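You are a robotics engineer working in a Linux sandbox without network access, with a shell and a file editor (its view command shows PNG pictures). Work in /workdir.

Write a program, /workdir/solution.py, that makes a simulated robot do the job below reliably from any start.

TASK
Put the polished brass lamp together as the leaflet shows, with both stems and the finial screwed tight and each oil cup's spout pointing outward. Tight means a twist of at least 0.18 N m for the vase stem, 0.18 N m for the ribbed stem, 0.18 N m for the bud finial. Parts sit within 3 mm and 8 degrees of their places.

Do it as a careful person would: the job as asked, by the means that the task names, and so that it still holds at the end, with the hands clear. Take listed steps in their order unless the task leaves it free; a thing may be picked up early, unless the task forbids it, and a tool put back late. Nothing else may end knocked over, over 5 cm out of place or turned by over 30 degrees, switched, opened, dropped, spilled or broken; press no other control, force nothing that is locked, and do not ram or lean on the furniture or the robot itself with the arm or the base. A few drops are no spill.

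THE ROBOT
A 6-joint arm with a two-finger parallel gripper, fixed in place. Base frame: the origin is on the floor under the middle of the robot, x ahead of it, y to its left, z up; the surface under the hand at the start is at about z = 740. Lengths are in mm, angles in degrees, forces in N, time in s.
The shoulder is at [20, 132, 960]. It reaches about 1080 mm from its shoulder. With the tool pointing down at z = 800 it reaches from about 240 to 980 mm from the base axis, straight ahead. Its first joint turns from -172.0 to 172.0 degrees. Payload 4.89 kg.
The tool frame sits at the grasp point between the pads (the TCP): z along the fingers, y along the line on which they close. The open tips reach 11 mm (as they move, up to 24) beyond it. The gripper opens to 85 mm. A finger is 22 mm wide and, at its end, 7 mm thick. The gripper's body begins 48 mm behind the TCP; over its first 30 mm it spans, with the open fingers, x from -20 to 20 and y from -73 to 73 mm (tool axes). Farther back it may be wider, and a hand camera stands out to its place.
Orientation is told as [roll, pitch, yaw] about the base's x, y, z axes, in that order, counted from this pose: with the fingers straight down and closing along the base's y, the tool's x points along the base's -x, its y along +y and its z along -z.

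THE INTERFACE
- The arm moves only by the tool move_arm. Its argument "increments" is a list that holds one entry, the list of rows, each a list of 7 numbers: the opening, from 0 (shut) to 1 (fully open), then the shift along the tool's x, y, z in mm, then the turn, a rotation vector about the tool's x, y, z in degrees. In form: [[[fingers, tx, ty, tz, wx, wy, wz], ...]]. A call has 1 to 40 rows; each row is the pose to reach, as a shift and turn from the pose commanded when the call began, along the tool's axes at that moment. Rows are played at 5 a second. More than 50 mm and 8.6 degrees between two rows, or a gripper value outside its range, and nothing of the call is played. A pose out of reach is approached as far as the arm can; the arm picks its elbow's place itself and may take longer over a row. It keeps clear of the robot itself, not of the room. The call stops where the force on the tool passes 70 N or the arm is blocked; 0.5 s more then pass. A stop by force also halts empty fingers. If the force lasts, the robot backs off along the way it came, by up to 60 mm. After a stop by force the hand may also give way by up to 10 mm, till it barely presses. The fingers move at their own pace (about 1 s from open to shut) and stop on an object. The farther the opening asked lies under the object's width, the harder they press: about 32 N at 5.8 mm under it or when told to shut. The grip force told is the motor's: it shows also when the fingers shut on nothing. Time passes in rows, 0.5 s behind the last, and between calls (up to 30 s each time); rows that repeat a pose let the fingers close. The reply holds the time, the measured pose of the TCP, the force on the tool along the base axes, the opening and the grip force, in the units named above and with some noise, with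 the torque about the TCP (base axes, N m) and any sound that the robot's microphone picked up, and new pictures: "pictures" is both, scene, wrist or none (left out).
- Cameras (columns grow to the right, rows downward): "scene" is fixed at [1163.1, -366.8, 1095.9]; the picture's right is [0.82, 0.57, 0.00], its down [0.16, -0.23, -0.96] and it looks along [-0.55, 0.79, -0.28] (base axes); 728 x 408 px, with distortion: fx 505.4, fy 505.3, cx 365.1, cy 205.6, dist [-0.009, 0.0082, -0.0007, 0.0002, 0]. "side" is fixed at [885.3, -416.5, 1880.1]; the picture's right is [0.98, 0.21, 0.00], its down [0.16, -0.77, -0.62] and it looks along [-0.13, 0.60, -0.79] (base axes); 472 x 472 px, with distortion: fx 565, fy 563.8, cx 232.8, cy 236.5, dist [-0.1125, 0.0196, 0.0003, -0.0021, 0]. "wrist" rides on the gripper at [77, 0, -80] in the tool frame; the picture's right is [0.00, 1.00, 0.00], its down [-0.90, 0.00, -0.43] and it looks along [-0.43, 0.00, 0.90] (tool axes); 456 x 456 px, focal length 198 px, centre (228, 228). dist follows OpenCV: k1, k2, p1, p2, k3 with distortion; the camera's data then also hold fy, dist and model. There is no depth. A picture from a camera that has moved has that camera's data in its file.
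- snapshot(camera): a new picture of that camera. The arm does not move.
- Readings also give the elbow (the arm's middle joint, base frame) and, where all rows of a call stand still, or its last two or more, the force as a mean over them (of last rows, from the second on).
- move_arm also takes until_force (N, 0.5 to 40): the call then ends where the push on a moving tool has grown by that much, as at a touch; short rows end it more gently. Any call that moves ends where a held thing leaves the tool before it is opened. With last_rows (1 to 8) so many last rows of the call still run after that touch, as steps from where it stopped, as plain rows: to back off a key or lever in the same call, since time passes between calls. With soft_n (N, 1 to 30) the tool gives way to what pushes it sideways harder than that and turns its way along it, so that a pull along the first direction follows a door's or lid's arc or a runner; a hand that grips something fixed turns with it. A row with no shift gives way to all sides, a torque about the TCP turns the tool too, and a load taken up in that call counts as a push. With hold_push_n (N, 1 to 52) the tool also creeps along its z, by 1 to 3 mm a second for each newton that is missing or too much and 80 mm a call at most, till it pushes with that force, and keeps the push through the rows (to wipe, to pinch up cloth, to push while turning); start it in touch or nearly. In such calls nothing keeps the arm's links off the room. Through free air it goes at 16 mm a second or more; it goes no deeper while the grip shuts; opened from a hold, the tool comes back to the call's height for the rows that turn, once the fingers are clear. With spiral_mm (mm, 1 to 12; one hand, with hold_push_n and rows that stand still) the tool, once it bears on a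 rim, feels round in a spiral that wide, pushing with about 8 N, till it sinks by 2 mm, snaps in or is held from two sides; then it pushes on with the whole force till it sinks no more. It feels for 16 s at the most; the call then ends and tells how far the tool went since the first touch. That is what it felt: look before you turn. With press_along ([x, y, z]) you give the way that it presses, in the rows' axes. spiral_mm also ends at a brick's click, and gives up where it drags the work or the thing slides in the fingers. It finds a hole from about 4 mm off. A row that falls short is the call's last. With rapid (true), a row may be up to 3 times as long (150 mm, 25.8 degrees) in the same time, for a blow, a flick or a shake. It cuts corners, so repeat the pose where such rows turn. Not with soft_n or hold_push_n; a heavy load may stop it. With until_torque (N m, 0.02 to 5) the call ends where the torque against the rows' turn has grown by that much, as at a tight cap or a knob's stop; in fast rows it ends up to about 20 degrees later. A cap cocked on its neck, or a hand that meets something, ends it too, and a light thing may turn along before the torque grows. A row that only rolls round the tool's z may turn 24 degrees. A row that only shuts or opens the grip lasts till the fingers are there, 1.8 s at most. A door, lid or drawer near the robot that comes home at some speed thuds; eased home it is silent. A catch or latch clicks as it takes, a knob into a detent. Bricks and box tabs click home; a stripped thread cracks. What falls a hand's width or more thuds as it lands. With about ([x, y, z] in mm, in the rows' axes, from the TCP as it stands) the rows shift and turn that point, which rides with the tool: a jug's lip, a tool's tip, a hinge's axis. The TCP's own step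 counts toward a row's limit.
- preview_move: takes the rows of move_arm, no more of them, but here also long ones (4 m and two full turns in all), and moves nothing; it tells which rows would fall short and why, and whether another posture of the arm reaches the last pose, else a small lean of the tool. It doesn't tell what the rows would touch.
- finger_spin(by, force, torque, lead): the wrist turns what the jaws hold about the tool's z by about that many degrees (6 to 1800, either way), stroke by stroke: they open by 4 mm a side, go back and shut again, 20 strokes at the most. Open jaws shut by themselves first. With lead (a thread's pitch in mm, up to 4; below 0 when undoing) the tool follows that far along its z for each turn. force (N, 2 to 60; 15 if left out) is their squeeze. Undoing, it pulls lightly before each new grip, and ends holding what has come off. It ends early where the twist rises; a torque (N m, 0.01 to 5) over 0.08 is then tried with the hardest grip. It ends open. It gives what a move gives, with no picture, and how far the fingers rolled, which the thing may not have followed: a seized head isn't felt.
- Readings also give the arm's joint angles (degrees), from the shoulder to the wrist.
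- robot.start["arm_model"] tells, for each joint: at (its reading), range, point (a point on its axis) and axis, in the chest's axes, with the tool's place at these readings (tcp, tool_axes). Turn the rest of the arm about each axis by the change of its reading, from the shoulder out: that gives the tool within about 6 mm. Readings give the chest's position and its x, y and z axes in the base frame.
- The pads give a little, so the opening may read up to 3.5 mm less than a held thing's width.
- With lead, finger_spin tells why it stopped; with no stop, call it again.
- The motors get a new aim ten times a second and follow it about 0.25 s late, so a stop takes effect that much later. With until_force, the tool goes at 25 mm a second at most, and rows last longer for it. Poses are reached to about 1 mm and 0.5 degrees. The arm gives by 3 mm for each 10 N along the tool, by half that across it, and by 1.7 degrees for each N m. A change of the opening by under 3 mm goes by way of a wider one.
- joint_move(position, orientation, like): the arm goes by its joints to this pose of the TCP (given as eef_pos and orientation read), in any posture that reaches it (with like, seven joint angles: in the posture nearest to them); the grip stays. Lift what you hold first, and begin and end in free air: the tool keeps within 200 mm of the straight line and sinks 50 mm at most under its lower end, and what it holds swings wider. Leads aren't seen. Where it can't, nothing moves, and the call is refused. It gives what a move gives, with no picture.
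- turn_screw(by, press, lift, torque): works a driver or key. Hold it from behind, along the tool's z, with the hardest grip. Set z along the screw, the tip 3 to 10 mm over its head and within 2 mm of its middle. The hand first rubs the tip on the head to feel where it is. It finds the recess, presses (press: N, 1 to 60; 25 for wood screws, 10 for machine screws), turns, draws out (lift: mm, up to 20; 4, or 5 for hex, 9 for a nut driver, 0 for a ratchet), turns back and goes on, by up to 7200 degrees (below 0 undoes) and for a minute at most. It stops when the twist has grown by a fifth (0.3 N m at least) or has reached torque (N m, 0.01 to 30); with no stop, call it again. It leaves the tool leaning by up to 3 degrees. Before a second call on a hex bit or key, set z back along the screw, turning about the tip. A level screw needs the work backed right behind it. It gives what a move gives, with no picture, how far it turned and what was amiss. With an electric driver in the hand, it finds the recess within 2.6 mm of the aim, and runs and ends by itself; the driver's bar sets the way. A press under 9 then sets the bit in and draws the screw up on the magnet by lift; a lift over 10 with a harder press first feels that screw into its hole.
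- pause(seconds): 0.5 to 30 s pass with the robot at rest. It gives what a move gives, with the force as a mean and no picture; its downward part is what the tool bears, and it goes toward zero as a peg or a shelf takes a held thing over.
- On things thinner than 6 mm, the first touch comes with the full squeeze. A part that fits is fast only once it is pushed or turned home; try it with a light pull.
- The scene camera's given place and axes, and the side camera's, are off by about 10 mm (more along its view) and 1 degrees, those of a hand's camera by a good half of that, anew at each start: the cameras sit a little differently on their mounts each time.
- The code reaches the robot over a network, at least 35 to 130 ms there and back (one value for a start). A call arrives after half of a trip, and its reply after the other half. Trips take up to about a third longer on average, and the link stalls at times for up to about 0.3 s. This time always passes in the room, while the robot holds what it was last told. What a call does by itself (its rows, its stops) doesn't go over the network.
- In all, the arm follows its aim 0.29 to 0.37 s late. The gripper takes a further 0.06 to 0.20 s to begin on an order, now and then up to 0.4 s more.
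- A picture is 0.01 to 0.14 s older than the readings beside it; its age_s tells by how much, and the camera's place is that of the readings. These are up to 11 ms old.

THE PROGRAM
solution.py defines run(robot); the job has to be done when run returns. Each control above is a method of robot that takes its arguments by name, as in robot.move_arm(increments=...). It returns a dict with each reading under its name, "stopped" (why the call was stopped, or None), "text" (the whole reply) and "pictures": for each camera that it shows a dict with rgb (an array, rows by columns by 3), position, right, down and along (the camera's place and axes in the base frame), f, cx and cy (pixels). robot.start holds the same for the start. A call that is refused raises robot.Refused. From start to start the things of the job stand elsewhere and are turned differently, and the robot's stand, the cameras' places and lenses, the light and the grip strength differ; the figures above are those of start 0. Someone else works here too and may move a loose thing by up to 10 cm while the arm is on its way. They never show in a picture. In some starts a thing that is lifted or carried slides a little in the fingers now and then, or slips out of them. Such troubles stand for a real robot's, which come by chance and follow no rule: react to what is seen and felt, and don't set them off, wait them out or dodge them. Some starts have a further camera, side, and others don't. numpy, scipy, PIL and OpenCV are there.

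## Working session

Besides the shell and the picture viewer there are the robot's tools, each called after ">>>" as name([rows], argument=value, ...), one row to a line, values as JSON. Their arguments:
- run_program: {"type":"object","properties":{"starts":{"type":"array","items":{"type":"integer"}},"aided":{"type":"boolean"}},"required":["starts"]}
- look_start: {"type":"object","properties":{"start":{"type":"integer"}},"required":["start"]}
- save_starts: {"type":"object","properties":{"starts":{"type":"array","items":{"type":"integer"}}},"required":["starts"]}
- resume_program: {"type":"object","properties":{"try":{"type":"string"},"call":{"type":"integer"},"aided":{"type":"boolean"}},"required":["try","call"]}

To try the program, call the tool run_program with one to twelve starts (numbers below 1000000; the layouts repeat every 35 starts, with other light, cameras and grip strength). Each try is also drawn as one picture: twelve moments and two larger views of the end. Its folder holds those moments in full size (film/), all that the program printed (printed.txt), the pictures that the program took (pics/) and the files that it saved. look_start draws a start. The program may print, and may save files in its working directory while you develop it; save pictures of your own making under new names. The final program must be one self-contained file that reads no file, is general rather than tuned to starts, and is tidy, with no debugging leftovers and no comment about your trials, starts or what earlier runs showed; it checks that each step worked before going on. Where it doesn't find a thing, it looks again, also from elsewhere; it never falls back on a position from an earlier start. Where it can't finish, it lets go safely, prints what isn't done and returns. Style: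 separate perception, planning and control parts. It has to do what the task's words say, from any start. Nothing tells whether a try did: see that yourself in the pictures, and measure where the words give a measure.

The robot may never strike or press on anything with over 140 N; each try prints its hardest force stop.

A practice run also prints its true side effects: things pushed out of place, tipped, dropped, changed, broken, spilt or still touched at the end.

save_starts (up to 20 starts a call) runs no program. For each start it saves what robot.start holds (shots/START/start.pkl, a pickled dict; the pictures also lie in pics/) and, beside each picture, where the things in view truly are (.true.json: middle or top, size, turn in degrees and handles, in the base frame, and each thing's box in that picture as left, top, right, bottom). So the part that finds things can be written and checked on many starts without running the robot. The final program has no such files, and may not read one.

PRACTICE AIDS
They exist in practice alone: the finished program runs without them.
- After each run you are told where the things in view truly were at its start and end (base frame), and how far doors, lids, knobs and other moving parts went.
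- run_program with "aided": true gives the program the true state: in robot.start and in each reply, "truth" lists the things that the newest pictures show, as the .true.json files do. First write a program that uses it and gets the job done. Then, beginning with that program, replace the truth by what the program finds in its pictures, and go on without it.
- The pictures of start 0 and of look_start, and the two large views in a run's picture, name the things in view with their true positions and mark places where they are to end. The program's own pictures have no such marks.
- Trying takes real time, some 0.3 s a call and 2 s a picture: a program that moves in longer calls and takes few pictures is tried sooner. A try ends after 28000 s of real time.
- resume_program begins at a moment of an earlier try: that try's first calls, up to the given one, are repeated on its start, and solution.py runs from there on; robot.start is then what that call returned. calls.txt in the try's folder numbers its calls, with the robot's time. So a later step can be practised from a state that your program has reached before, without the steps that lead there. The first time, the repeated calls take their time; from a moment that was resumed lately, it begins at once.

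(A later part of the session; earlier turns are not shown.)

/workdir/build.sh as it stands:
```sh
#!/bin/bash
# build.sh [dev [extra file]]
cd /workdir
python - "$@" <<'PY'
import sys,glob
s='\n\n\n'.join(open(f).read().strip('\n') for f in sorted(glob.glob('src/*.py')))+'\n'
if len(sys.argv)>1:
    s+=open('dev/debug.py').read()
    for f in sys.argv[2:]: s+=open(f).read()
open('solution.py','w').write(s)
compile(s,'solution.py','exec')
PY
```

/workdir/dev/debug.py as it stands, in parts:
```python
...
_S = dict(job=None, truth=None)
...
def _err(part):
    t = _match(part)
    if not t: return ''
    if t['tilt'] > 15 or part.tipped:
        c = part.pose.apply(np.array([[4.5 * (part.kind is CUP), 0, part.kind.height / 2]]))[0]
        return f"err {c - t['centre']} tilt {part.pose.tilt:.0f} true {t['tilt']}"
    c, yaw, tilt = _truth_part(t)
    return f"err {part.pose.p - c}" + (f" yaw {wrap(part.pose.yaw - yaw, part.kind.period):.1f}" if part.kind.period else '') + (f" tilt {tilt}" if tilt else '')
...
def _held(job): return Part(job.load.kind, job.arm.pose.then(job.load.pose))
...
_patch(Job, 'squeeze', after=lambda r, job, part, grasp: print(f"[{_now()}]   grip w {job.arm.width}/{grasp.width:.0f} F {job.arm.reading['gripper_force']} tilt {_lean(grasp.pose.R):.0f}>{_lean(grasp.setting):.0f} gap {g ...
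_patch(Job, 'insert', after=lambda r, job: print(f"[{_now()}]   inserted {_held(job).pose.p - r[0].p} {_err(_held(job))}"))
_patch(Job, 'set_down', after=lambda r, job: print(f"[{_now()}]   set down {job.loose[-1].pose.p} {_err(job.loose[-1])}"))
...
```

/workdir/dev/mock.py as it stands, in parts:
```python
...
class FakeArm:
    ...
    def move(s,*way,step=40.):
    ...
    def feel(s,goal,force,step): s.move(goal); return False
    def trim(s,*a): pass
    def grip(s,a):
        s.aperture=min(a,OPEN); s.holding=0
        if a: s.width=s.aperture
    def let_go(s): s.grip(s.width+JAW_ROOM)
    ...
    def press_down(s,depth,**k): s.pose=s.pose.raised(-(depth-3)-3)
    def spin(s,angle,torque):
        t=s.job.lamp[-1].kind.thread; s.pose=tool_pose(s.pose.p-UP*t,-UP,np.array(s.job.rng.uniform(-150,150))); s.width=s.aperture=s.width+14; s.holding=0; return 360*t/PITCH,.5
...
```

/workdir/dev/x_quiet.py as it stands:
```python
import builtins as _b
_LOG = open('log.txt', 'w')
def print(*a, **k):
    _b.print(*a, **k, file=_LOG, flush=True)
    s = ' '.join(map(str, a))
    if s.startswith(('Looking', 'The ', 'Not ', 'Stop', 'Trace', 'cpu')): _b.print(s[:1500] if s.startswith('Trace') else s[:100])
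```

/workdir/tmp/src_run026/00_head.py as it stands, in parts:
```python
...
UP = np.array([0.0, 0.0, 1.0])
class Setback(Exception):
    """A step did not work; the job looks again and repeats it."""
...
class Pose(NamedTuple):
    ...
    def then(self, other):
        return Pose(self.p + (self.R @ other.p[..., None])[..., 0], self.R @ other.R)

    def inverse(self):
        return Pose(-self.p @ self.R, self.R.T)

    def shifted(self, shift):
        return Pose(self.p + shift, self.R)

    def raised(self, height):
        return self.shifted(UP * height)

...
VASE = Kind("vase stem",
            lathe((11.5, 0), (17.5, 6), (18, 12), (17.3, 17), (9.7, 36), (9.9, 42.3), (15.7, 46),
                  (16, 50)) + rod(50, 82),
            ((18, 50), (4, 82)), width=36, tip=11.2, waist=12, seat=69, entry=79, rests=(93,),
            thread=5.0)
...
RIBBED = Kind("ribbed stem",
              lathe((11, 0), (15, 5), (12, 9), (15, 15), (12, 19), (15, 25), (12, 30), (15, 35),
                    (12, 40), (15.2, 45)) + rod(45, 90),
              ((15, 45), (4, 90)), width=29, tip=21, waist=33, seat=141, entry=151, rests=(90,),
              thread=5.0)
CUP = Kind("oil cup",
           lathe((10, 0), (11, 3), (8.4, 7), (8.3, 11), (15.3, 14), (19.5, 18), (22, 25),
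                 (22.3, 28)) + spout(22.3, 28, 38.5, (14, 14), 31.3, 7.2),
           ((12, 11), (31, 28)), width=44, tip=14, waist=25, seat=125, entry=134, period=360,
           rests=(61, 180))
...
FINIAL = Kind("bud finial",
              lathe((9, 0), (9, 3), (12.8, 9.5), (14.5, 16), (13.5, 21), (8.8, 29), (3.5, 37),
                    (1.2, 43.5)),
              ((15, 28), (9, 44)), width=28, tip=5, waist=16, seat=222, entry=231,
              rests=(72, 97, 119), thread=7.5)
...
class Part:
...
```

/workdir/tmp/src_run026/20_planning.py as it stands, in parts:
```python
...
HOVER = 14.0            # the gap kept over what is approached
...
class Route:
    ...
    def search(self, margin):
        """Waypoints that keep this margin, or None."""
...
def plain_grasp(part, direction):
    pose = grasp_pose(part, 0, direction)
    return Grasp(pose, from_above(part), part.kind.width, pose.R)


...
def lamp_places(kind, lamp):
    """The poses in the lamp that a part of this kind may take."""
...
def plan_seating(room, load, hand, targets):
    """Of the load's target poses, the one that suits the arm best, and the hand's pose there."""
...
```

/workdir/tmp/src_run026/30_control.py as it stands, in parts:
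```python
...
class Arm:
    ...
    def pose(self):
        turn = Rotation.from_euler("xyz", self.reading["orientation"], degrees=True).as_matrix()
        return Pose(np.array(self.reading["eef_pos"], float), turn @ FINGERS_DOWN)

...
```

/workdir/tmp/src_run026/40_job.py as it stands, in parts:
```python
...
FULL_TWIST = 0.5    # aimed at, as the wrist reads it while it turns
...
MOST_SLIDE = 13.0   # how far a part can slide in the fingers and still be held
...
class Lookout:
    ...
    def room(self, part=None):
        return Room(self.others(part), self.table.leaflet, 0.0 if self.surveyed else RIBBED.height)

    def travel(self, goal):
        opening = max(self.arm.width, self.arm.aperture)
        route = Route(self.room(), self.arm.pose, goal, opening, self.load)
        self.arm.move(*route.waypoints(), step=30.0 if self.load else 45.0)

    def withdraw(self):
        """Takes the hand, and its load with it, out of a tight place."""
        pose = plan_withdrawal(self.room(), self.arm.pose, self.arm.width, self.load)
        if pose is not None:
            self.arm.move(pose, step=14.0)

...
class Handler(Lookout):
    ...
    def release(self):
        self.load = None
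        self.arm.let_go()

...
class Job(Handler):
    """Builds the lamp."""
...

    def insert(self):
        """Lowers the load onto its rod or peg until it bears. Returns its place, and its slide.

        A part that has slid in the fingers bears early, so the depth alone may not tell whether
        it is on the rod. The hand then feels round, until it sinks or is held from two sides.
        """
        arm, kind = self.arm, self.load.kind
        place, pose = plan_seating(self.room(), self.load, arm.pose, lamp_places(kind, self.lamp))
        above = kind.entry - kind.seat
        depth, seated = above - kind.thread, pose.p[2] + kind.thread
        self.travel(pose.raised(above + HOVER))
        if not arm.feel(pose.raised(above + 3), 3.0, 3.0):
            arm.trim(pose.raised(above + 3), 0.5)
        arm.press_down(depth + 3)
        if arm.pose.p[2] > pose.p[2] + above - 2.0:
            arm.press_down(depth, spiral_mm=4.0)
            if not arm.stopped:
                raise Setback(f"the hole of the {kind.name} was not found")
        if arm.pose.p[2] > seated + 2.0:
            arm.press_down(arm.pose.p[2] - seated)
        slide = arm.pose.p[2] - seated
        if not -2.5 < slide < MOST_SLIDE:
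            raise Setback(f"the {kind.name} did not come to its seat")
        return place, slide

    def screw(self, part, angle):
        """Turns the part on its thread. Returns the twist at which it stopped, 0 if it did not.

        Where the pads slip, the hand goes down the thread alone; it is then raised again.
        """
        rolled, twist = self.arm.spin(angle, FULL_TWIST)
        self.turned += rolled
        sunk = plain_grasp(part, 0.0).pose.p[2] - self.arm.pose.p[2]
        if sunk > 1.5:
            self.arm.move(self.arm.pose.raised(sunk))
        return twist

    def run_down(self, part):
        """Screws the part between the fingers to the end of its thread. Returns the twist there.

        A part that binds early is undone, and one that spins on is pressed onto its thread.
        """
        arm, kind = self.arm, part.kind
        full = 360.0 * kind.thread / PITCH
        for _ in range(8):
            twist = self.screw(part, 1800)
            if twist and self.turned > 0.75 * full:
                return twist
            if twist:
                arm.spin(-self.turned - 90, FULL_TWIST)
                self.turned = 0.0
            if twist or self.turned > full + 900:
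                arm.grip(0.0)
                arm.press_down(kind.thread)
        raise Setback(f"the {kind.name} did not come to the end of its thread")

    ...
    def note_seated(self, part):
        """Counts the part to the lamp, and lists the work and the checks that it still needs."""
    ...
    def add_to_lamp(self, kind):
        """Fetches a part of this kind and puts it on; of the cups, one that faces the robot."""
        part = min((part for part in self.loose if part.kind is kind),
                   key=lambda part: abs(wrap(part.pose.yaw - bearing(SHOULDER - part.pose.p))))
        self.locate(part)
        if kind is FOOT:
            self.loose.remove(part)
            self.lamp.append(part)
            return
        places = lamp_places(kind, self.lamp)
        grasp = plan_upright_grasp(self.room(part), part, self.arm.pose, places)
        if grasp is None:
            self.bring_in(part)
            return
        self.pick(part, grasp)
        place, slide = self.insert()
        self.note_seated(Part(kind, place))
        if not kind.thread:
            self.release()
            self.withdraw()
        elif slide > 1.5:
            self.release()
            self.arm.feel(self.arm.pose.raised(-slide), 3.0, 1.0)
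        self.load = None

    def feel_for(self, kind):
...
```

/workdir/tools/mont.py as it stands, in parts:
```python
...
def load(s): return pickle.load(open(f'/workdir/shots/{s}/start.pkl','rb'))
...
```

```bash
cd /workdir && grep -h "finger_spin" runs/026_start3[0-2]/log.txt | head -6 | cut -c1-330; echo; for f in runs/02[0-6]_*/log.txt; do awk -v f=$f '/located/{name=$3" "$4} /held w/{ if($4>5){last=$0} } /inserted/{ if(last!=""){print substr(f,6,12), name, "|", last, "|", $0}; last="" } /Looking again/{last=""}' $f; done | sed 's/  */ /g' | cut -c1-190 | head -50
```

```text
      [459.4] finger_spin [687.3, 546.9, 845.5] w 53.8 F [-1.0, 0.4, 0.1] fingers rolled: 1050.0 | strokes: 7
      [520.6] finger_spin [687.7, 547.2, 843.8] w 53.3 F [-0.2, -0.8, -0.1] fingers rolled: 411.0 | strokes: 6 | stopped: the twist at the wrist rose to the torque asked for
      [673.1] finger_spin [687.8, 547.3, 927.2] w 42.1 F [0.1, 0.5, -0.5] fingers rolled: 1060.0 | strokes: 7
      [720.0] finger_spin [687.3, 547.0, 926.5] w 42.1 F [0.3, 0.0, 0.5] fingers rolled: 381.0 | strokes: 5 | stopped: the twist at the wrist rose to the torque asked for
      [1261.9] finger_spin [687.6, 547.1, 995.5] w 43.0 F [0.0, 0.0, 0.6] fingers rolled: 1050.0 | strokes: 7
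      [1325.8] finger_spin [687.5, 547.4, 993.4] w 42.6 F [-0.5, 0.3, -0.2] fingers rolled: 900.0 | strokes: 6

023_start19/ drip plate | [233.8] held w 28.3 z 38.4 err [0.55 0.58 6.41] | [233.8] inserted [0.47 0.13 6.41] err [0.55 0.58 6.41]
023_start19/ oil cup | [677.3] held w 43.5 z 133.7 err [ 1.99 -0.82 8.7 ] yaw 2.2 | [677.3] inserted [ 2.15 -0.87 8.7 ] err [ 1.99 -0.82 8.7 ] yaw 2.2
023_start19/ oil cup | [1085.0] held w 43.5 z 125.3 err [-0.08 -0.46 2.3 ] yaw -0.5 tilt 5 | [1085.0] inserted [-3.63 -0.06 0.3 ] err [-0.08 -0.46 2.3 ] yaw -0.5 tilt 5
023_start23/ vase stem | [284.3] held w 35.8 z 78.8 err [-2.77 0.3 0.8 ] tilt 3 | [289.9] inserted [-1.49 0.7 4.8 ] err [-2.07 0.2 -0.2 ]
023_start27/ oil cup | [714.9] held w 6.8 z 11.9 err [ 3.24 -18.15 11.9 ] yaw -7.1 tilt 1 | [774.5] inserted [-0.01 0.2 0. ] err [-0.74 1.01 0. ] yaw -0.1
026_start19/ oil cup | [974.5] held w 43.7 z 0.4 err [0.53 0.15 3.4 ] yaw -4.6 tilt 7 | [1044.8] inserted [ 1.24 -0.75 -0.1 ] err [ 0.56 0.47 -0.1 ] yaw 0.2
026_start19/ oil cup | [1103.9] held w 43.7 z 125.4 err [0.42 0.27 2.4 ] yaw 0.3 tilt 4 | [1103.9] inserted [ 1.52 -0.26 0.4 ] err [0.42 0.27 2.4 ] yaw 0.3 tilt 4
026_start30/ oil cup | [963.1] held w 43.4 z 125.2 err [-0.59 1.37 1.2 ] yaw 4.2 tilt 6 | [963.1] inserted [0.22 0.78 0.2 ] err [-0.59 1.37 1.2 ] yaw 4.2 tilt 6
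026_start32/ oil cup | [887.4] held w 43.5 z 125.2 err [ 0.17 -0.38 1.2 ] yaw 0.4 tilt 3 | [887.4] inserted [0.48 0.15 0.2 ] err [ 0.17 -0.38 1.2 ] yaw 0.4 tilt 3
026_start34/ five-armed ring | [377.8] held w 26.5 z 123.7 err [1.66 0.94 4.7 ] yaw -0.7 | [377.8] inserted [0.58 0.2 4.7 ] err [1.66 0.94 4.7 ] yaw -0.7
026_start34/ oil cup | [739.4] held w 43.7 z 125.4 err [ 0.49 -0.77 1.4 ] yaw 0.2 tilt 3 | [739.4] inserted [ 0.1 -0.94 0.4 ] err [ 0.49 -0.77 1.4 ] yaw 0.2 tilt 3
026_start34/ oil cup | [781.1] held w 7.4 z 10.3 err [-12.73 -10.92 9.33] tilt 0 true 21 | [866.0] inserted [ 0.4 -1.63 -0.7 ] err [ 0.35 -0.27 -0.7 ] yaw -6.3
026_start54/ oil cup | [754.5] held w 43.7 z -2.2 err [-0.91 -7.33 0.82] yaw 1.2 tilt 13 | [794.8] inserted [-0.35 -0.83 0.01] err [ 0.27 -0.04 0.01] yaw 0.5
```

```bash
cd /workdir && cat > dev/x_insert.py <<'EOF'

def _dev_setup():
    global MOST_SETBACKS
    MOST_SETBACKS = 3
    _S['trace'] = True
_ins = Job.insert
def _insert(job):
    _S['in'] = True
    try: return _ins(job)
    finally: _S['in'] = False
Job.insert = _insert
_ac = _after_call
def _after_call(r, arm, control, **k):
    _ac(r, arm, control, **k)
    job = _S['job']; rd = arm.reading
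    if _S.get('in') and job.load:
        print(f"      IN [{rd['t']}] {job.load.kind.name} {[x for x in k if x != 'increments']} off {_held(job).pose.p - job.lamp[0].pose.p - UP*job.load.kind.seat} {_err(_held(job))} F {rd['contact_force']} T {rd['wrist_torque']} w {rd['width']} {rd['stopped']}")
EOF
./build.sh dev dev/x_insert.py dev/x_quiet.py && echo ok
```

```text
ok
```

>>> run_program(starts=[130,132], aided=true)

```text
start 130: the program ran to its end; ended at 1468 s after 491 calls; force stops 0; side effects: none; picture: runs/030_start130/film.png
truly, at the start (base frame, mm): lamp foot middle [501.0, 488.0, 779.0], turned 42.0 degrees; drip plate middle [332.0, 632.0, 751.0], turned -44.0 degrees; large bead middle [433.0, 933.0, 747.0], turned 20.0 degrees; five-armed ring middle [538.0, 727.0, 751.0], turned -52.0 degrees; oil cup middle [731.0, 428.0, 754.0], turned -75.0 degrees; oil cup middle [590.0, 341.0, 754.0], turned 96.0 degrees; oil cup middle [618.0, 548.0, 754.0], turned -32.0 degrees; oil cup middle [711.0, 597.0, 754.0], turned 129.0 degrees; oil cup middle [981.0, 334.0, 754.0], turned 165.0 degrees; lipped bowl middle [897.0, 413.0, 752.0], turned -31.0 degrees; small bead middle [779.0, 237.0, 746.0], turned 65.0 degrees; vase stem middle [219.0, 748.0, 781.0], turned 48.0 degrees; ribbed stem middle [364.0, 459.0, 785.0], turned -14.0 degrees; bud finial middle [848.0, 233.0, 761.0], turned 146.0 degrees
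truly, at the end (base frame, mm): lamp foot middle [501.0, 487.0, 779.0], turned 42.0 degrees; drip plate middle [502.0, 487.0, 783.0], turned -64.0 degrees; large bead middle [502.0, 488.0, 801.0], turned 4.0 degrees; five-armed ring middle [495.0, 484.0, 870.0], turned -57.0 degrees; oil cup middle [441.0, 449.0, 879.0], turned -57.0 degrees; oil cup middle [571.0, 484.0, 879.0], turned 88.0 degrees; oil cup middle [519.0, 420.0, 879.0], turned 15.0 degrees; oil cup middle [526.0, 554.0, 879.0], turned 159.0 degrees; oil cup middle [446.0, 532.0, 879.0], turned -129.0 degrees; lipped bowl middle [501.0, 487.0, 938.0], turned 18.0 degrees; small bead middle [501.0, 486.0, 956.0], turned 94.0 degrees; vase stem middle [501.0, 487.0, 850.0], turned -13.0 degrees; ribbed stem middle [501.0, 487.0, 926.0], turned -52.0 degrees; bud finial middle [501.0, 487.0, 983.0], turned 137.0 degrees
Looking again: the part has slipped in the fingers, or out of them
The vase stem is screwed down to 0.50 N m.
The ribbed stem is screwed down to 0.50 N m.
Looking again: the part has slipped in the fingers, or out of them
The bud finial is screwed down to 0.50 N m.
The lamp is together.
cpu 106 sim 1468.2 setbacks 0

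start 132: the program ran to its end; ended at 1416 s after 473 calls; force stops 0; side effects: none; picture: runs/030_start132/film.png
truly, at the start (base frame, mm): lamp foot middle [605.0, 500.0, 779.0], turned 43.0 degrees; drip plate middle [331.0, 454.0, 751.0], turned 132.0 degrees; large bead middle [229.0, 838.0, 747.0], turned 127.0 degrees; five-armed ring middle [490.0, 680.0, 751.0], turned 82.0 degrees; oil cup middle [681.0, 403.0, 754.0], turned -40.0 degrees; oil cup middle [470.0, 275.0, 754.0], turned 49.0 degrees; oil cup middle [847.0, 183.0, 754.0], turned -30.0 degrees; oil cup middle [470.0, 397.0, 754.0], turned -86.0 degrees; oil cup middle [602.0, 171.0, 754.0], turned -171.0 degrees; lipped bowl middle [807.0, 372.0, 752.0], turned -92.0 degrees; small bead middle [932.0, 156.0, 746.0], turned -125.0 degrees; vase stem middle [428.0, 889.0, 781.0], turned 91.0 degrees; ribbed stem middle [694.0, 637.0, 785.0], turned 94.0 degrees; bud finial middle [888.0, 452.0, 761.0], turned -140.0 degrees
truly, at the end (base frame, mm): lamp foot middle [565.0, 464.0, 779.0], turned 42.0 degrees; drip plate middle [565.0, 464.0, 783.0], turned 121.0 degrees; large bead middle [566.0, 464.0, 801.0], turned 86.0 degrees; five-armed ring middle [571.0, 463.0, 870.0], turned 89.0 degrees; oil cup middle [507.0, 424.0, 879.0], turned -56.0 degrees; oil cup middle [635.0, 461.0, 879.0], turned 89.0 degrees; oil cup middle [586.0, 396.0, 879.0], turned 16.0 degrees; oil cup middle [588.0, 530.0, 879.0], turned 160.0 degrees; oil cup middle [509.0, 506.0, 879.0], turned -127.0 degrees; lipped bowl middle [565.0, 463.0, 938.0], turned -52.0 degrees; small bead middle [565.0, 464.0, 956.0], turned -96.0 degrees; vase stem middle [565.0, 464.0, 850.0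], turned 43.0 degrees; ribbed stem middle [565.0, 464.0, 926.0], turned 37.0 degrees; bud finial middle [565.0, 464.0, 983.0], turned -161.0 degrees
The vase stem is screwed down to 0.50 N m.
The ribbed stem is screwed down to 0.50 N m.
Looking again: the part has slipped in the fingers, or out of them
The bud finial is screwed down to 0.50 N m.
The lamp is together.
cpu 97 sim 1416.0 setbacks 0
```

```bash
cd /workdir && grep -h -i -B2 -A2 "spiral_mm" runs/030_start13*/log.txt | sed 's/  */ /g' | cut -c1-330 | head -20; echo; grep -h -i -E "felt|spiral|first touch|two sides" runs/0[12]*/log.txt | sed 's/  */ /g' | sed 's/^.*F \[[^]]*\]//' | cut -c1-260 | sed 's/[0-9.]\+/N/g' | sort | uniq -c | sort -rn | head; cat > solution.py <<'EOF'
import numpy as np
def run(robot):
    r = robot.snapshot(camera="wrist")
    print(robot.start["text"][:900])
    for t in r.get("truth", []):
        if t["name"] in ("ribbed stem", "lamp foot", "bud finial", "vase stem"): print({k: t[k] for k in ("name", "centre", "tilt", "foot_top_z")})
EOF
```

```text
 IN [412.6] vase stem ['hold_push_n'] off [ 0.41 -0.22 11.6 ] err [-0.17 -0.29 1.6 ] F [-0.5, 0.4, 2.6] T [0.0, 0.06, 0.02] w 36.0 None
 [416.3] move_arm [500.7, 487.4, 849.9] w 36.0 F [1.0, 0.0, -1.2] the tool went since the first touch: [-1.8, -0.2, -5.0] | stopped in row 8: it sank and bears again, or is held from two sides
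 IN [416.3] vase stem ['hold_push_n', 'spiral_mm'] off [-1.68 -0.66 6.7 ] err [-0.26 -0.73 1.7 ] F [1.0, 0.0, -1.2] T [0.0, -0.03, 0.02] w 36.0 stopped in row 8: it sank and bears again, or is held from two sides; the commanded pose is now the measured one
[416.3] inserted [-1.68 -0.66 6.7 ] err [-0.26 -0.73 1.7 ]
 [490.0] finger_spin [501.6, 488.2, 844.8] w 53.9 F [-0.6, -0.4, 0.1] fingers rolled: 1060.0 | strokes: 7
--
 IN [1260.2] bud finial ['hold_push_n'] off [0.19 0.19 7.1 ] err [-0.11 0.19 0.1 ] F [1.6, 0.0, 5.8] T [-0.01, 0.08, 0.0] w 28.7 None
 [1265.1] move_arm [501.0, 487.3, 998.7] w 28.7 F [-0.9, -1.3, 0.1] the tool went since the first touch: [0.1, 0.1, -0.1] | stopped in row 7: it sank and bears again, or is held from two sides
 IN [1265.1] bud finial ['hold_push_n', 'spiral_mm'] off [0.28 0.22 7.1 ] err [-0.02 0.22 0.1 ] F [-0.9, -1.3, 0.1] T [-0.01, -0.01, -0.03] w 28.7 stopped in row 7: it sank and bears again, or is held from two sides; the commanded pose is now the measured one
[1265.1] inserted [0.28 0.22 7.1 ] err [-0.02 0.22 0.1 ]
 [1333.8] finger_spin [500.9, 487.3, 995.4] w 42.1 F [1.5, 0.3, 0.1] fingers rolled: 1050.0 | strokes: 7
--
 [619.9] move_arm [564.2, 464.4, 941.3] w 27.6 F [-0.2, -0.5, -1.9] the tool went since the first touch: [-1.6, 0.6, 0.3] | stopped in row 8: it sank and bears again, or is held from two sides
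 [619.9] held w 27.6 z 156.7 err [ 0.32 -0.34 10.71] tilt 2
 IN [619.9] ribbed stem ['hold_push_n', 'spiral_mm'] off [-1.18 -0.04 15.71] err [ 0.32 -0.34 10.71] tilt 2 F [-0.2, -0.5, -1.9] T [0.0, -0.02, -0.01] w 27.6 stopped in row 8: it sank and bears again, or is held from two sides; the commanded pose is now the measured one
 [622.6] held w 27.6 z 156.5 err [ 0.58 -0.27 10.5 ] tilt 2
 IN [622.6] ribbed stem ['hold_push_n'] off [-0.92 0.03 15.5 ] err [ 0.58 -0.27 10.5 ] tilt 2 F [-0.9, -0.9, 2.8] T [-0.03, 0.1, 0.0] w 27.6 None
--
 IN [886.2] oil cup ['hold_push_n'] off [67.2 0.1 8.9] err [0. 0.82 0.9 ] yaw 0.3 tilt 1 F [-0.2, 0.3, 5.3] T [-0.02, -0.01, -0.01] w 43.5 None
 [891.3] move_arm [630.4, 461.5, 901.5] w 43.5 F [-0.8, 0.2, -0.1] the tool went since the first touch: [-1.0, -1.5, -0.3] | stopped in row 10: it sank and bears again, or is held from two sides

     18  the tool went since the first touch: [-N, -N, -N] | stopped in row N: it sank and bears again, or is held from two sides
     11  the tool went since the first touch: [N, -N, -N] | stopped in row N: it sank and bears again, or is held from two sides
      6  the tool went since the first touch: [-N, N, -N] | stopped in row N: it sank and bears again, or is held from two sides
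      6  the tool went since the first touch: [-N, -N, N] | stopped in row N: it sank and bears again, or is held from two sides
      5  the tool went since the first touch: [N, N, N] | stopped in row N: it sank and bears again, or is held from two sides
      4  the tool went since the first touch: [N, N, -N] | stopped in row N: it sank and bears again, or is held from two sides
      2  the tool went since the first touch: [N, -N, -N] | hardest press of base, trunk or arm so far: N N | stops so far: N | stopped in row N: it sank and bears again, or is held from two sides
      1  the tool went since the first touch: [N, -N, N] | stopped in row N: it sank and bears again, or is held from two sides
      1  the tool went since the first touch: [-N, N, N] | stopped in row N: it sank and bears again, or is held from two sides
      1  the tool went since the first touch: [-N, N, -N] | hardest press of base, trunk or arm so far: N N | stops so far: N | stopped in row N: it sank and bears again, or is held from two sides
```

>>> resume_program(try="029_start132", call=214, aided=true)

```text
start 132: the program ran to its end; ended at 596 s after 1 calls; force stops 0; side effects: none; picture: runs/031_start132/film.png
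truly, at the start (base frame, mm): lamp foot middle [605.0, 500.0, 779.0], turned 43.0 degrees; drip plate middle [331.0, 454.0, 751.0], turned 132.0 degrees; large bead middle [229.0, 838.0, 747.0], turned 127.0 degrees; five-armed ring middle [490.0, 680.0, 751.0], turned 82.0 degrees; oil cup middle [681.0, 403.0, 754.0], turned -40.0 degrees; oil cup middle [470.0, 275.0, 754.0], turned 49.0 degrees; oil cup middle [847.0, 183.0, 754.0], turned -30.0 degrees; oil cup middle [470.0, 397.0, 754.0], turned -86.0 degrees; oil cup middle [602.0, 171.0, 754.0], turned -171.0 degrees; lipped bowl middle [807.0, 372.0, 752.0], turned -92.0 degrees; small bead middle [932.0, 156.0, 746.0], turned -125.0 degrees; vase stem middle [428.0, 889.0, 781.0], turned 91.0 degrees; ribbed stem middle [694.0, 637.0, 785.0], turned 94.0 degrees; bud finial middle [888.0, 452.0, 761.0], turned -140.0 degrees
truly, at the end (base frame, mm): lamp foot middle [604.0, 499.0, 779.0], turned 43.0 degrees; drip plate middle [604.0, 499.0, 783.0], turned 122.0 degrees; large bead middle [605.0, 500.0, 801.0], turned 102.0 degrees; five-armed ring middle [490.0, 680.0, 751.0], turned 82.0 degrees; oil cup middle [629.0, 302.0, 754.0], turned 122.0 degrees; oil cup middle [470.0, 275.0, 754.0], turned 49.0 degrees; oil cup middle [847.0, 183.0, 754.0], turned -30.0 degrees; oil cup middle [470.0, 397.0, 754.0], turned -86.0 degrees; oil cup middle [602.0, 171.0, 754.0], turned -171.0 degrees; lipped bowl middle [807.0, 372.0, 752.0], turned -92.0 degrees; small bead middle [932.0, 156.0, 746.0], turned -125.0 degrees; vase stem middle [604.0, 499.0, 850.0], turned 39.0 degrees; ribbed stem middle [694.0, 637.0, 785.0], turned 94.0 degrees; bud finial middle [727.0, 274.0, 761.0], turned -146.0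 degrees; leaflet middle [822.0, 723.0, 873.0], turned -45.0 degrees
t: 595.4
eef_pos: [542.2, 386.4, 844.6]
orientation: [0.1, -0.4, 44.8]
contact_force: [0.2, -0.6, 1.1]
mean force: [0.09, 0.07, -0.06]
wrist_torque: [-0.01, -0.01, -0.01]
width: 0.0
gripper_force: 27.9
joint angles: [26.1, 28.0, 0.0, 101.5, 129.8, 89.7, -18.7]
elbow: [235.0, 93.6, 1334.9]
joints allow a turn about the tool's z of: [190.0, -150.0]
chest position: [0.0, 0.1, 960.1]
chest axes: [[1.0, 0.0, 0.0], [0.0, 1.0, 0.0], [0.0, 0.0, 1.0]]
{'name': 'lamp foot', 'centre': [604.0, 499.0, 779.0], 'tilt': 0, 'foot_top_z': [740.0, 819.0]}
{'name': 'vase stem', 'centre': [604.0, 499.0, 850.0], 'tilt': 0, 'foot_top_z': [809.0, 891.0]}
{'name': 'ribbed stem', 'centre': [694.0, 637.0, 785.0], 'tilt': 0, 'foot_top_z': [740.0, 830.0]}
{'name': 'bud finial', 'centre': [727.0, 274.0, 761.0], 'tilt': 0, 'foot_top_z': [740.0, 783.0]}
```

```bash
cd /workdir && for f in runs/02[0-6]_*/log.txt runs/030_*/log.txt; do awk '/located/{name=$3" "$4} /inserted/{print name "|" $0}' $f; done > tmp/ins.txt; python - <<'EOF'
import re,collections,numpy as np
D=collections.defaultdict(list)
for l in open('/workdir/tmp/ins.txt'):
    n,r=l.split('|',1); m=re.search(r'inserted \[(.*?)\]',r)
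    D[n].append(float(m[1].split()[2]))
th={'vase stem':5,'ribbed stem':5,'bud finial':7.5}
for n,v in D.items():
    v=np.sort(v)-th.get(n,0); print(n,len(v),'low',np.round(v[:2],1),'median %.1f'%np.median(v),'high',np.round(v[-7:],1))
EOF
cat > solution.py <<'EOF'
def run(robot):
    robot.move_arm(increments=[[[0.5,0,0,0,0,0,0]]*3])
    for _ in range(2):
        r = robot.finger_spin(by=1800, force=20, torque=0.5, lead=1.25)
        print(r["t"], r["width"], r.get("fingers rolled"), r["stopped"], r["text"].split("\n")[-3:])
EOF
```

```text
drip plate 24 low [-0.6 -0.4] median 0.0 high [0.1 0.2 0.2 0.3 1.5 6.4 8.8]
large bead 24 low [-0.3 -0.3] median 0.0 high [0.1 0.1 0.1 0.1 0.1 0.2 0.3]
vase stem 24 low [-0.3 -0.3] median 0.0 high [0.1 0.2 0.2 0.2 0.3 0.4 1.7]
five-armed ring 24 low [-0.4 -0.3] median -0.1 high [0.1 0.1 0.1 0.1 0.1 2.1 4.7]
ribbed stem 24 low [-0.3 -0.2] median 0.0 high [ 0.1  0.2  0.2  0.2  0.3  0.3 10.5]
oil cup 118 low [-0.7 -0.6] median -0.1 high [0.2 0.3 0.4 0.4 0.4 1.3 8.7]
lipped bowl 22 low [-0.3 -0.2] median -0.1 high [0.  0.  0.1 0.1 0.1 0.6 8.6]
small bead 22 low [-0.5 -0.4] median -0.2 high [-0.1 -0.1 -0.1 -0.1 -0.  -0.   0.1]
bud finial 22 low [-0.5 -0.4] median -0.1 high [0.  0.  0.  0.  0.1 0.2 0.2]
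```

>>> run_program(starts=[0], aided=true)

```text
start 0: the program ran to its end; ended at 7 s after 3 calls; force stops 0; side effects: none; picture: runs/032_start0/film.png
truly, at the start (base frame, mm): lamp foot middle [693.0, 515.0, 779.0], turned -37.0 degrees; drip plate middle [486.0, 378.0, 751.0], turned -39.0 degrees; large bead middle [357.0, 483.0, 747.0], turned 135.0 degrees; five-armed ring middle [593.0, 689.0, 751.0], turned 130.0 degrees; oil cup middle [730.0, 311.0, 754.0], turned -155.0 degrees; oil cup middle [1020.0, 155.0, 754.0], turned -33.0 degrees; oil cup middle [894.0, 91.0, 754.0], turned -30.0 degrees; oil cup middle [622.0, 188.0, 754.0], turned -152.0 degrees; oil cup middle [618.0, 312.0, 754.0], turned 20.0 degrees; lipped bowl middle [893.0, 506.0, 752.0], turned -49.0 degrees; small bead middle [775.0, 230.0, 746.0], turned 118.0 degrees; vase stem middle [516.0, 791.0, 781.0], turned 56.0 degrees; ribbed stem middle [442.0, 733.0, 785.0], turned 121.0 degrees; bud finial middle [677.0, 252.0, 761.0], turned -149.0 degrees
truly, at the end (base frame, mm): lamp foot middle [693.0, 515.0, 779.0], turned -37.0 degrees; drip plate middle [486.0, 378.0, 751.0], turned -39.0 degrees; large bead middle [357.0, 483.0, 747.0], turned 135.0 degrees; five-armed ring middle [593.0, 689.0, 751.0], turned 130.0 degrees; oil cup middle [730.0, 311.0, 754.0], turned -155.0 degrees; oil cup middle [1020.0, 155.0, 754.0], turned -33.0 degrees; oil cup middle [894.0, 91.0, 754.0], turned -30.0 degrees; oil cup middle [622.0, 188.0, 754.0], turned -152.0 degrees; oil cup middle [618.0, 312.0, 754.0], turned 20.0 degrees; lipped bowl middle [893.0, 506.0, 752.0], turned -49.0 degrees; small bead middle [775.0, 230.0, 746.0], turned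 118.0 degrees; vase stem middle [516.0, 791.0, 781.0], turned 56.0 degrees; ribbed stem middle [442.0, 733.0, 785.0], turned 121.0 degrees; bud finial middle [677.0, 252.0, 761.0], turned -149.0 degrees
4.6 0.0 0.0 the jaws are shut, and hold nothing ['fingers rolled: 0.0', 'strokes: 0', 'stopped: the jaws are shut, and hold nothing']
6.8 0.0 0.0 the jaws are shut, and hold nothing ['fingers rolled: 0.0', 'strokes: 0', 'stopped: the jaws are shut, and hold nothing']
```

```bash
cd /workdir && python - <<'EOF'
p='src/40_job.py'; s=open(p).read()
a=s.index('    def insert(self):'); b=s.index('    def run_down(self, part):')
s=s[:a]+'''    def insert(self):
        """Lowers the load onto its rod or peg until it bears, and returns its place.

        A part that has slid in the fingers bears early. It counts as put on only if it has sunk
        too deep to be standing on top of the rod; else it is set down and taken anew.
        """
        arm, kind = self.arm, self.load.kind
        place, pose = plan_seating(self.room(), self.load, arm.pose, lamp_places(kind, self.lamp))
        above = kind.entry - kind.seat
        depth, seated = above - kind.thread, pose.p[2] + kind.thread
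        allowed = np.clip(depth - 2.0, 0.9, MOST_SLIDE)
        self.travel(pose.raised(above + HOVER))
        if not arm.feel(pose.raised(above + 3), 3.0, 3.0):
            arm.trim(pose.raised(above + 3), 0.5)
        arm.press_down(depth + 3)
        entered = arm.pose.p[2] < seated + depth - 2.0
        if not entered and arm.pose.p[2] < seated + depth + allowed:
            arm.press_down(depth, spiral_mm=4.0)
            entered = "it sank" in arm.stopped
        if entered and arm.pose.p[2] > seated + 2.0:
            arm.press_down(arm.pose.p[2] - seated)
        slide = arm.pose.p[2] - seated
        if entered and -2.5 < slide < allowed:
            return place
        hanging = arm.pose.then(self.load.pose).raised(-max(slide - depth, 0.0))
        self.load.pose = arm.pose.inverse().then(hanging)
        raise Setback(f"the {kind.name} did not come to its seat")

    def screw(self, part, angle):
        """Turns the part on its thread. Returns the twist at which it stopped, 0 if it did not.

        Where the pads slip, the hand goes down the thread alone; it is then raised again.
        """
        rolled, twist = self.arm.spin(angle, FULL_TWIST)
        if self.arm.width < part.kind.width - 3.5:
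            self.lamp.remove(part)
            self.pending.clear()
            raise Setback(f"the {part.kind.name} has come off its rod")
        self.turned += rolled
        sunk = plain_grasp(part, 0.0).pose.p[2] - self.arm.pose.p[2]
        if sunk > 1.5:
            self.arm.move(self.arm.pose.raised(sunk))
        return twist

'''+s[b:]
old='''        place, slide = self.insert()
        self.note_seated(Part(kind, place))
        if not kind.thread:
            self.release()
            self.withdraw()
        elif slide > 1.5:
            self.release()
            self.arm.feel(self.arm.pose.raised(-slide), 3.0, 1.0)
        self.load = None
'''
new='''        self.note_seated(Part(kind, self.insert()))
        self.load = None
        if not kind.thread:
            self.arm.let_go()
            self.withdraw()
'''
assert old in s; s=s.replace(old,new); open(p,'w').write(s)
EOF
sed -i 's/_held(job).pose.p - r\[0\].p/_held(job).pose.p - r.p/' dev/debug.py
grep -n "insert" dev/mock.py dev/x_*.py | head
cat > dev/x_slide.py <<'EOF'

# the first pick of these kinds holds the part as if it had slid down in the fingers
_RNG = {}
_pick = Job.pick
def _slid_pick(job, part, grasp):
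    rng = _RNG.setdefault('r', np.random.default_rng(int(abs(job.lamp[0].pose.p[0]))))
    k = part.kind
    top = {VASE: 6.5, RIBBED: 11, CUP: 9.5, FINIAL: 9}.get(k)
    if top is None or k in _RNG or _tb.extract_stack()[-2].name != 'add_to_lamp':
        return _pick(job, part, grasp)
    _RNG[k] = s = rng.uniform(0.35, 1) * top
    dx = rng.uniform(-2.5, 2.5)
    print(f'Looking TEST slide {k.name} {s:.1f} {dx:.1f}')
    g = grasp._replace(pose=grasp.pose.raised(s).shifted(grasp.pose.R[:, 0] * dx), approach=grasp.approach - UP * s)
    sq = Job.squeeze
    Job.squeeze = lambda job, part, grasp: job.arm.grip(0.0)
    try: _pick(job, part, g)
    finally: Job.squeeze = sq
    job.load.pose = grasp.pose.inverse().then(part.pose); job.grasp = grasp
Job.pick = _slid_pick
def _dev_setup():
    global MOST_SETBACKS
    MOST_SETBACKS = 8
    _S['trace'] = True
EOF
./build.sh dev dev/x_insert.py dev/x_slide.py dev/x_quiet.py && echo ok; grep -n "lamp True\|lamp False\|located lamp" runs/030_start132/log.txt | cut -c1-150 | head -5
```

```text
dev/x_insert.py:6:_ins = Job.insert
dev/x_insert.py:7:def _insert(job):
dev/x_insert.py:11:Job.insert = _insert
ok
17:[110.0] located lamp foot [566.4  464.17 740.  ] support 0.99/1060 err [1.4  0.17 0.  ]
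42:[325.4]   lamp True support 1.00/305 fit [-0.24  1.3   0.  ] 0.0 err [1.4  0.17 0.  ]
53:[370.0]   lamp True support 1.00/307 fit [-0.05  1.04  0.  ] 0.0 err [1.4  0.17 0.  ]
66:[542.1]   lamp True support 1.00/245 fit [0.45 1.48 0.  ] 0.0 err [ 0.5 -0.3  0. ]
75:[580.5]   lamp True support 0.84/442 fit [-0.12  0.91  0.  ] 4.3 err [ 0.5 -0.3  0. ]
```

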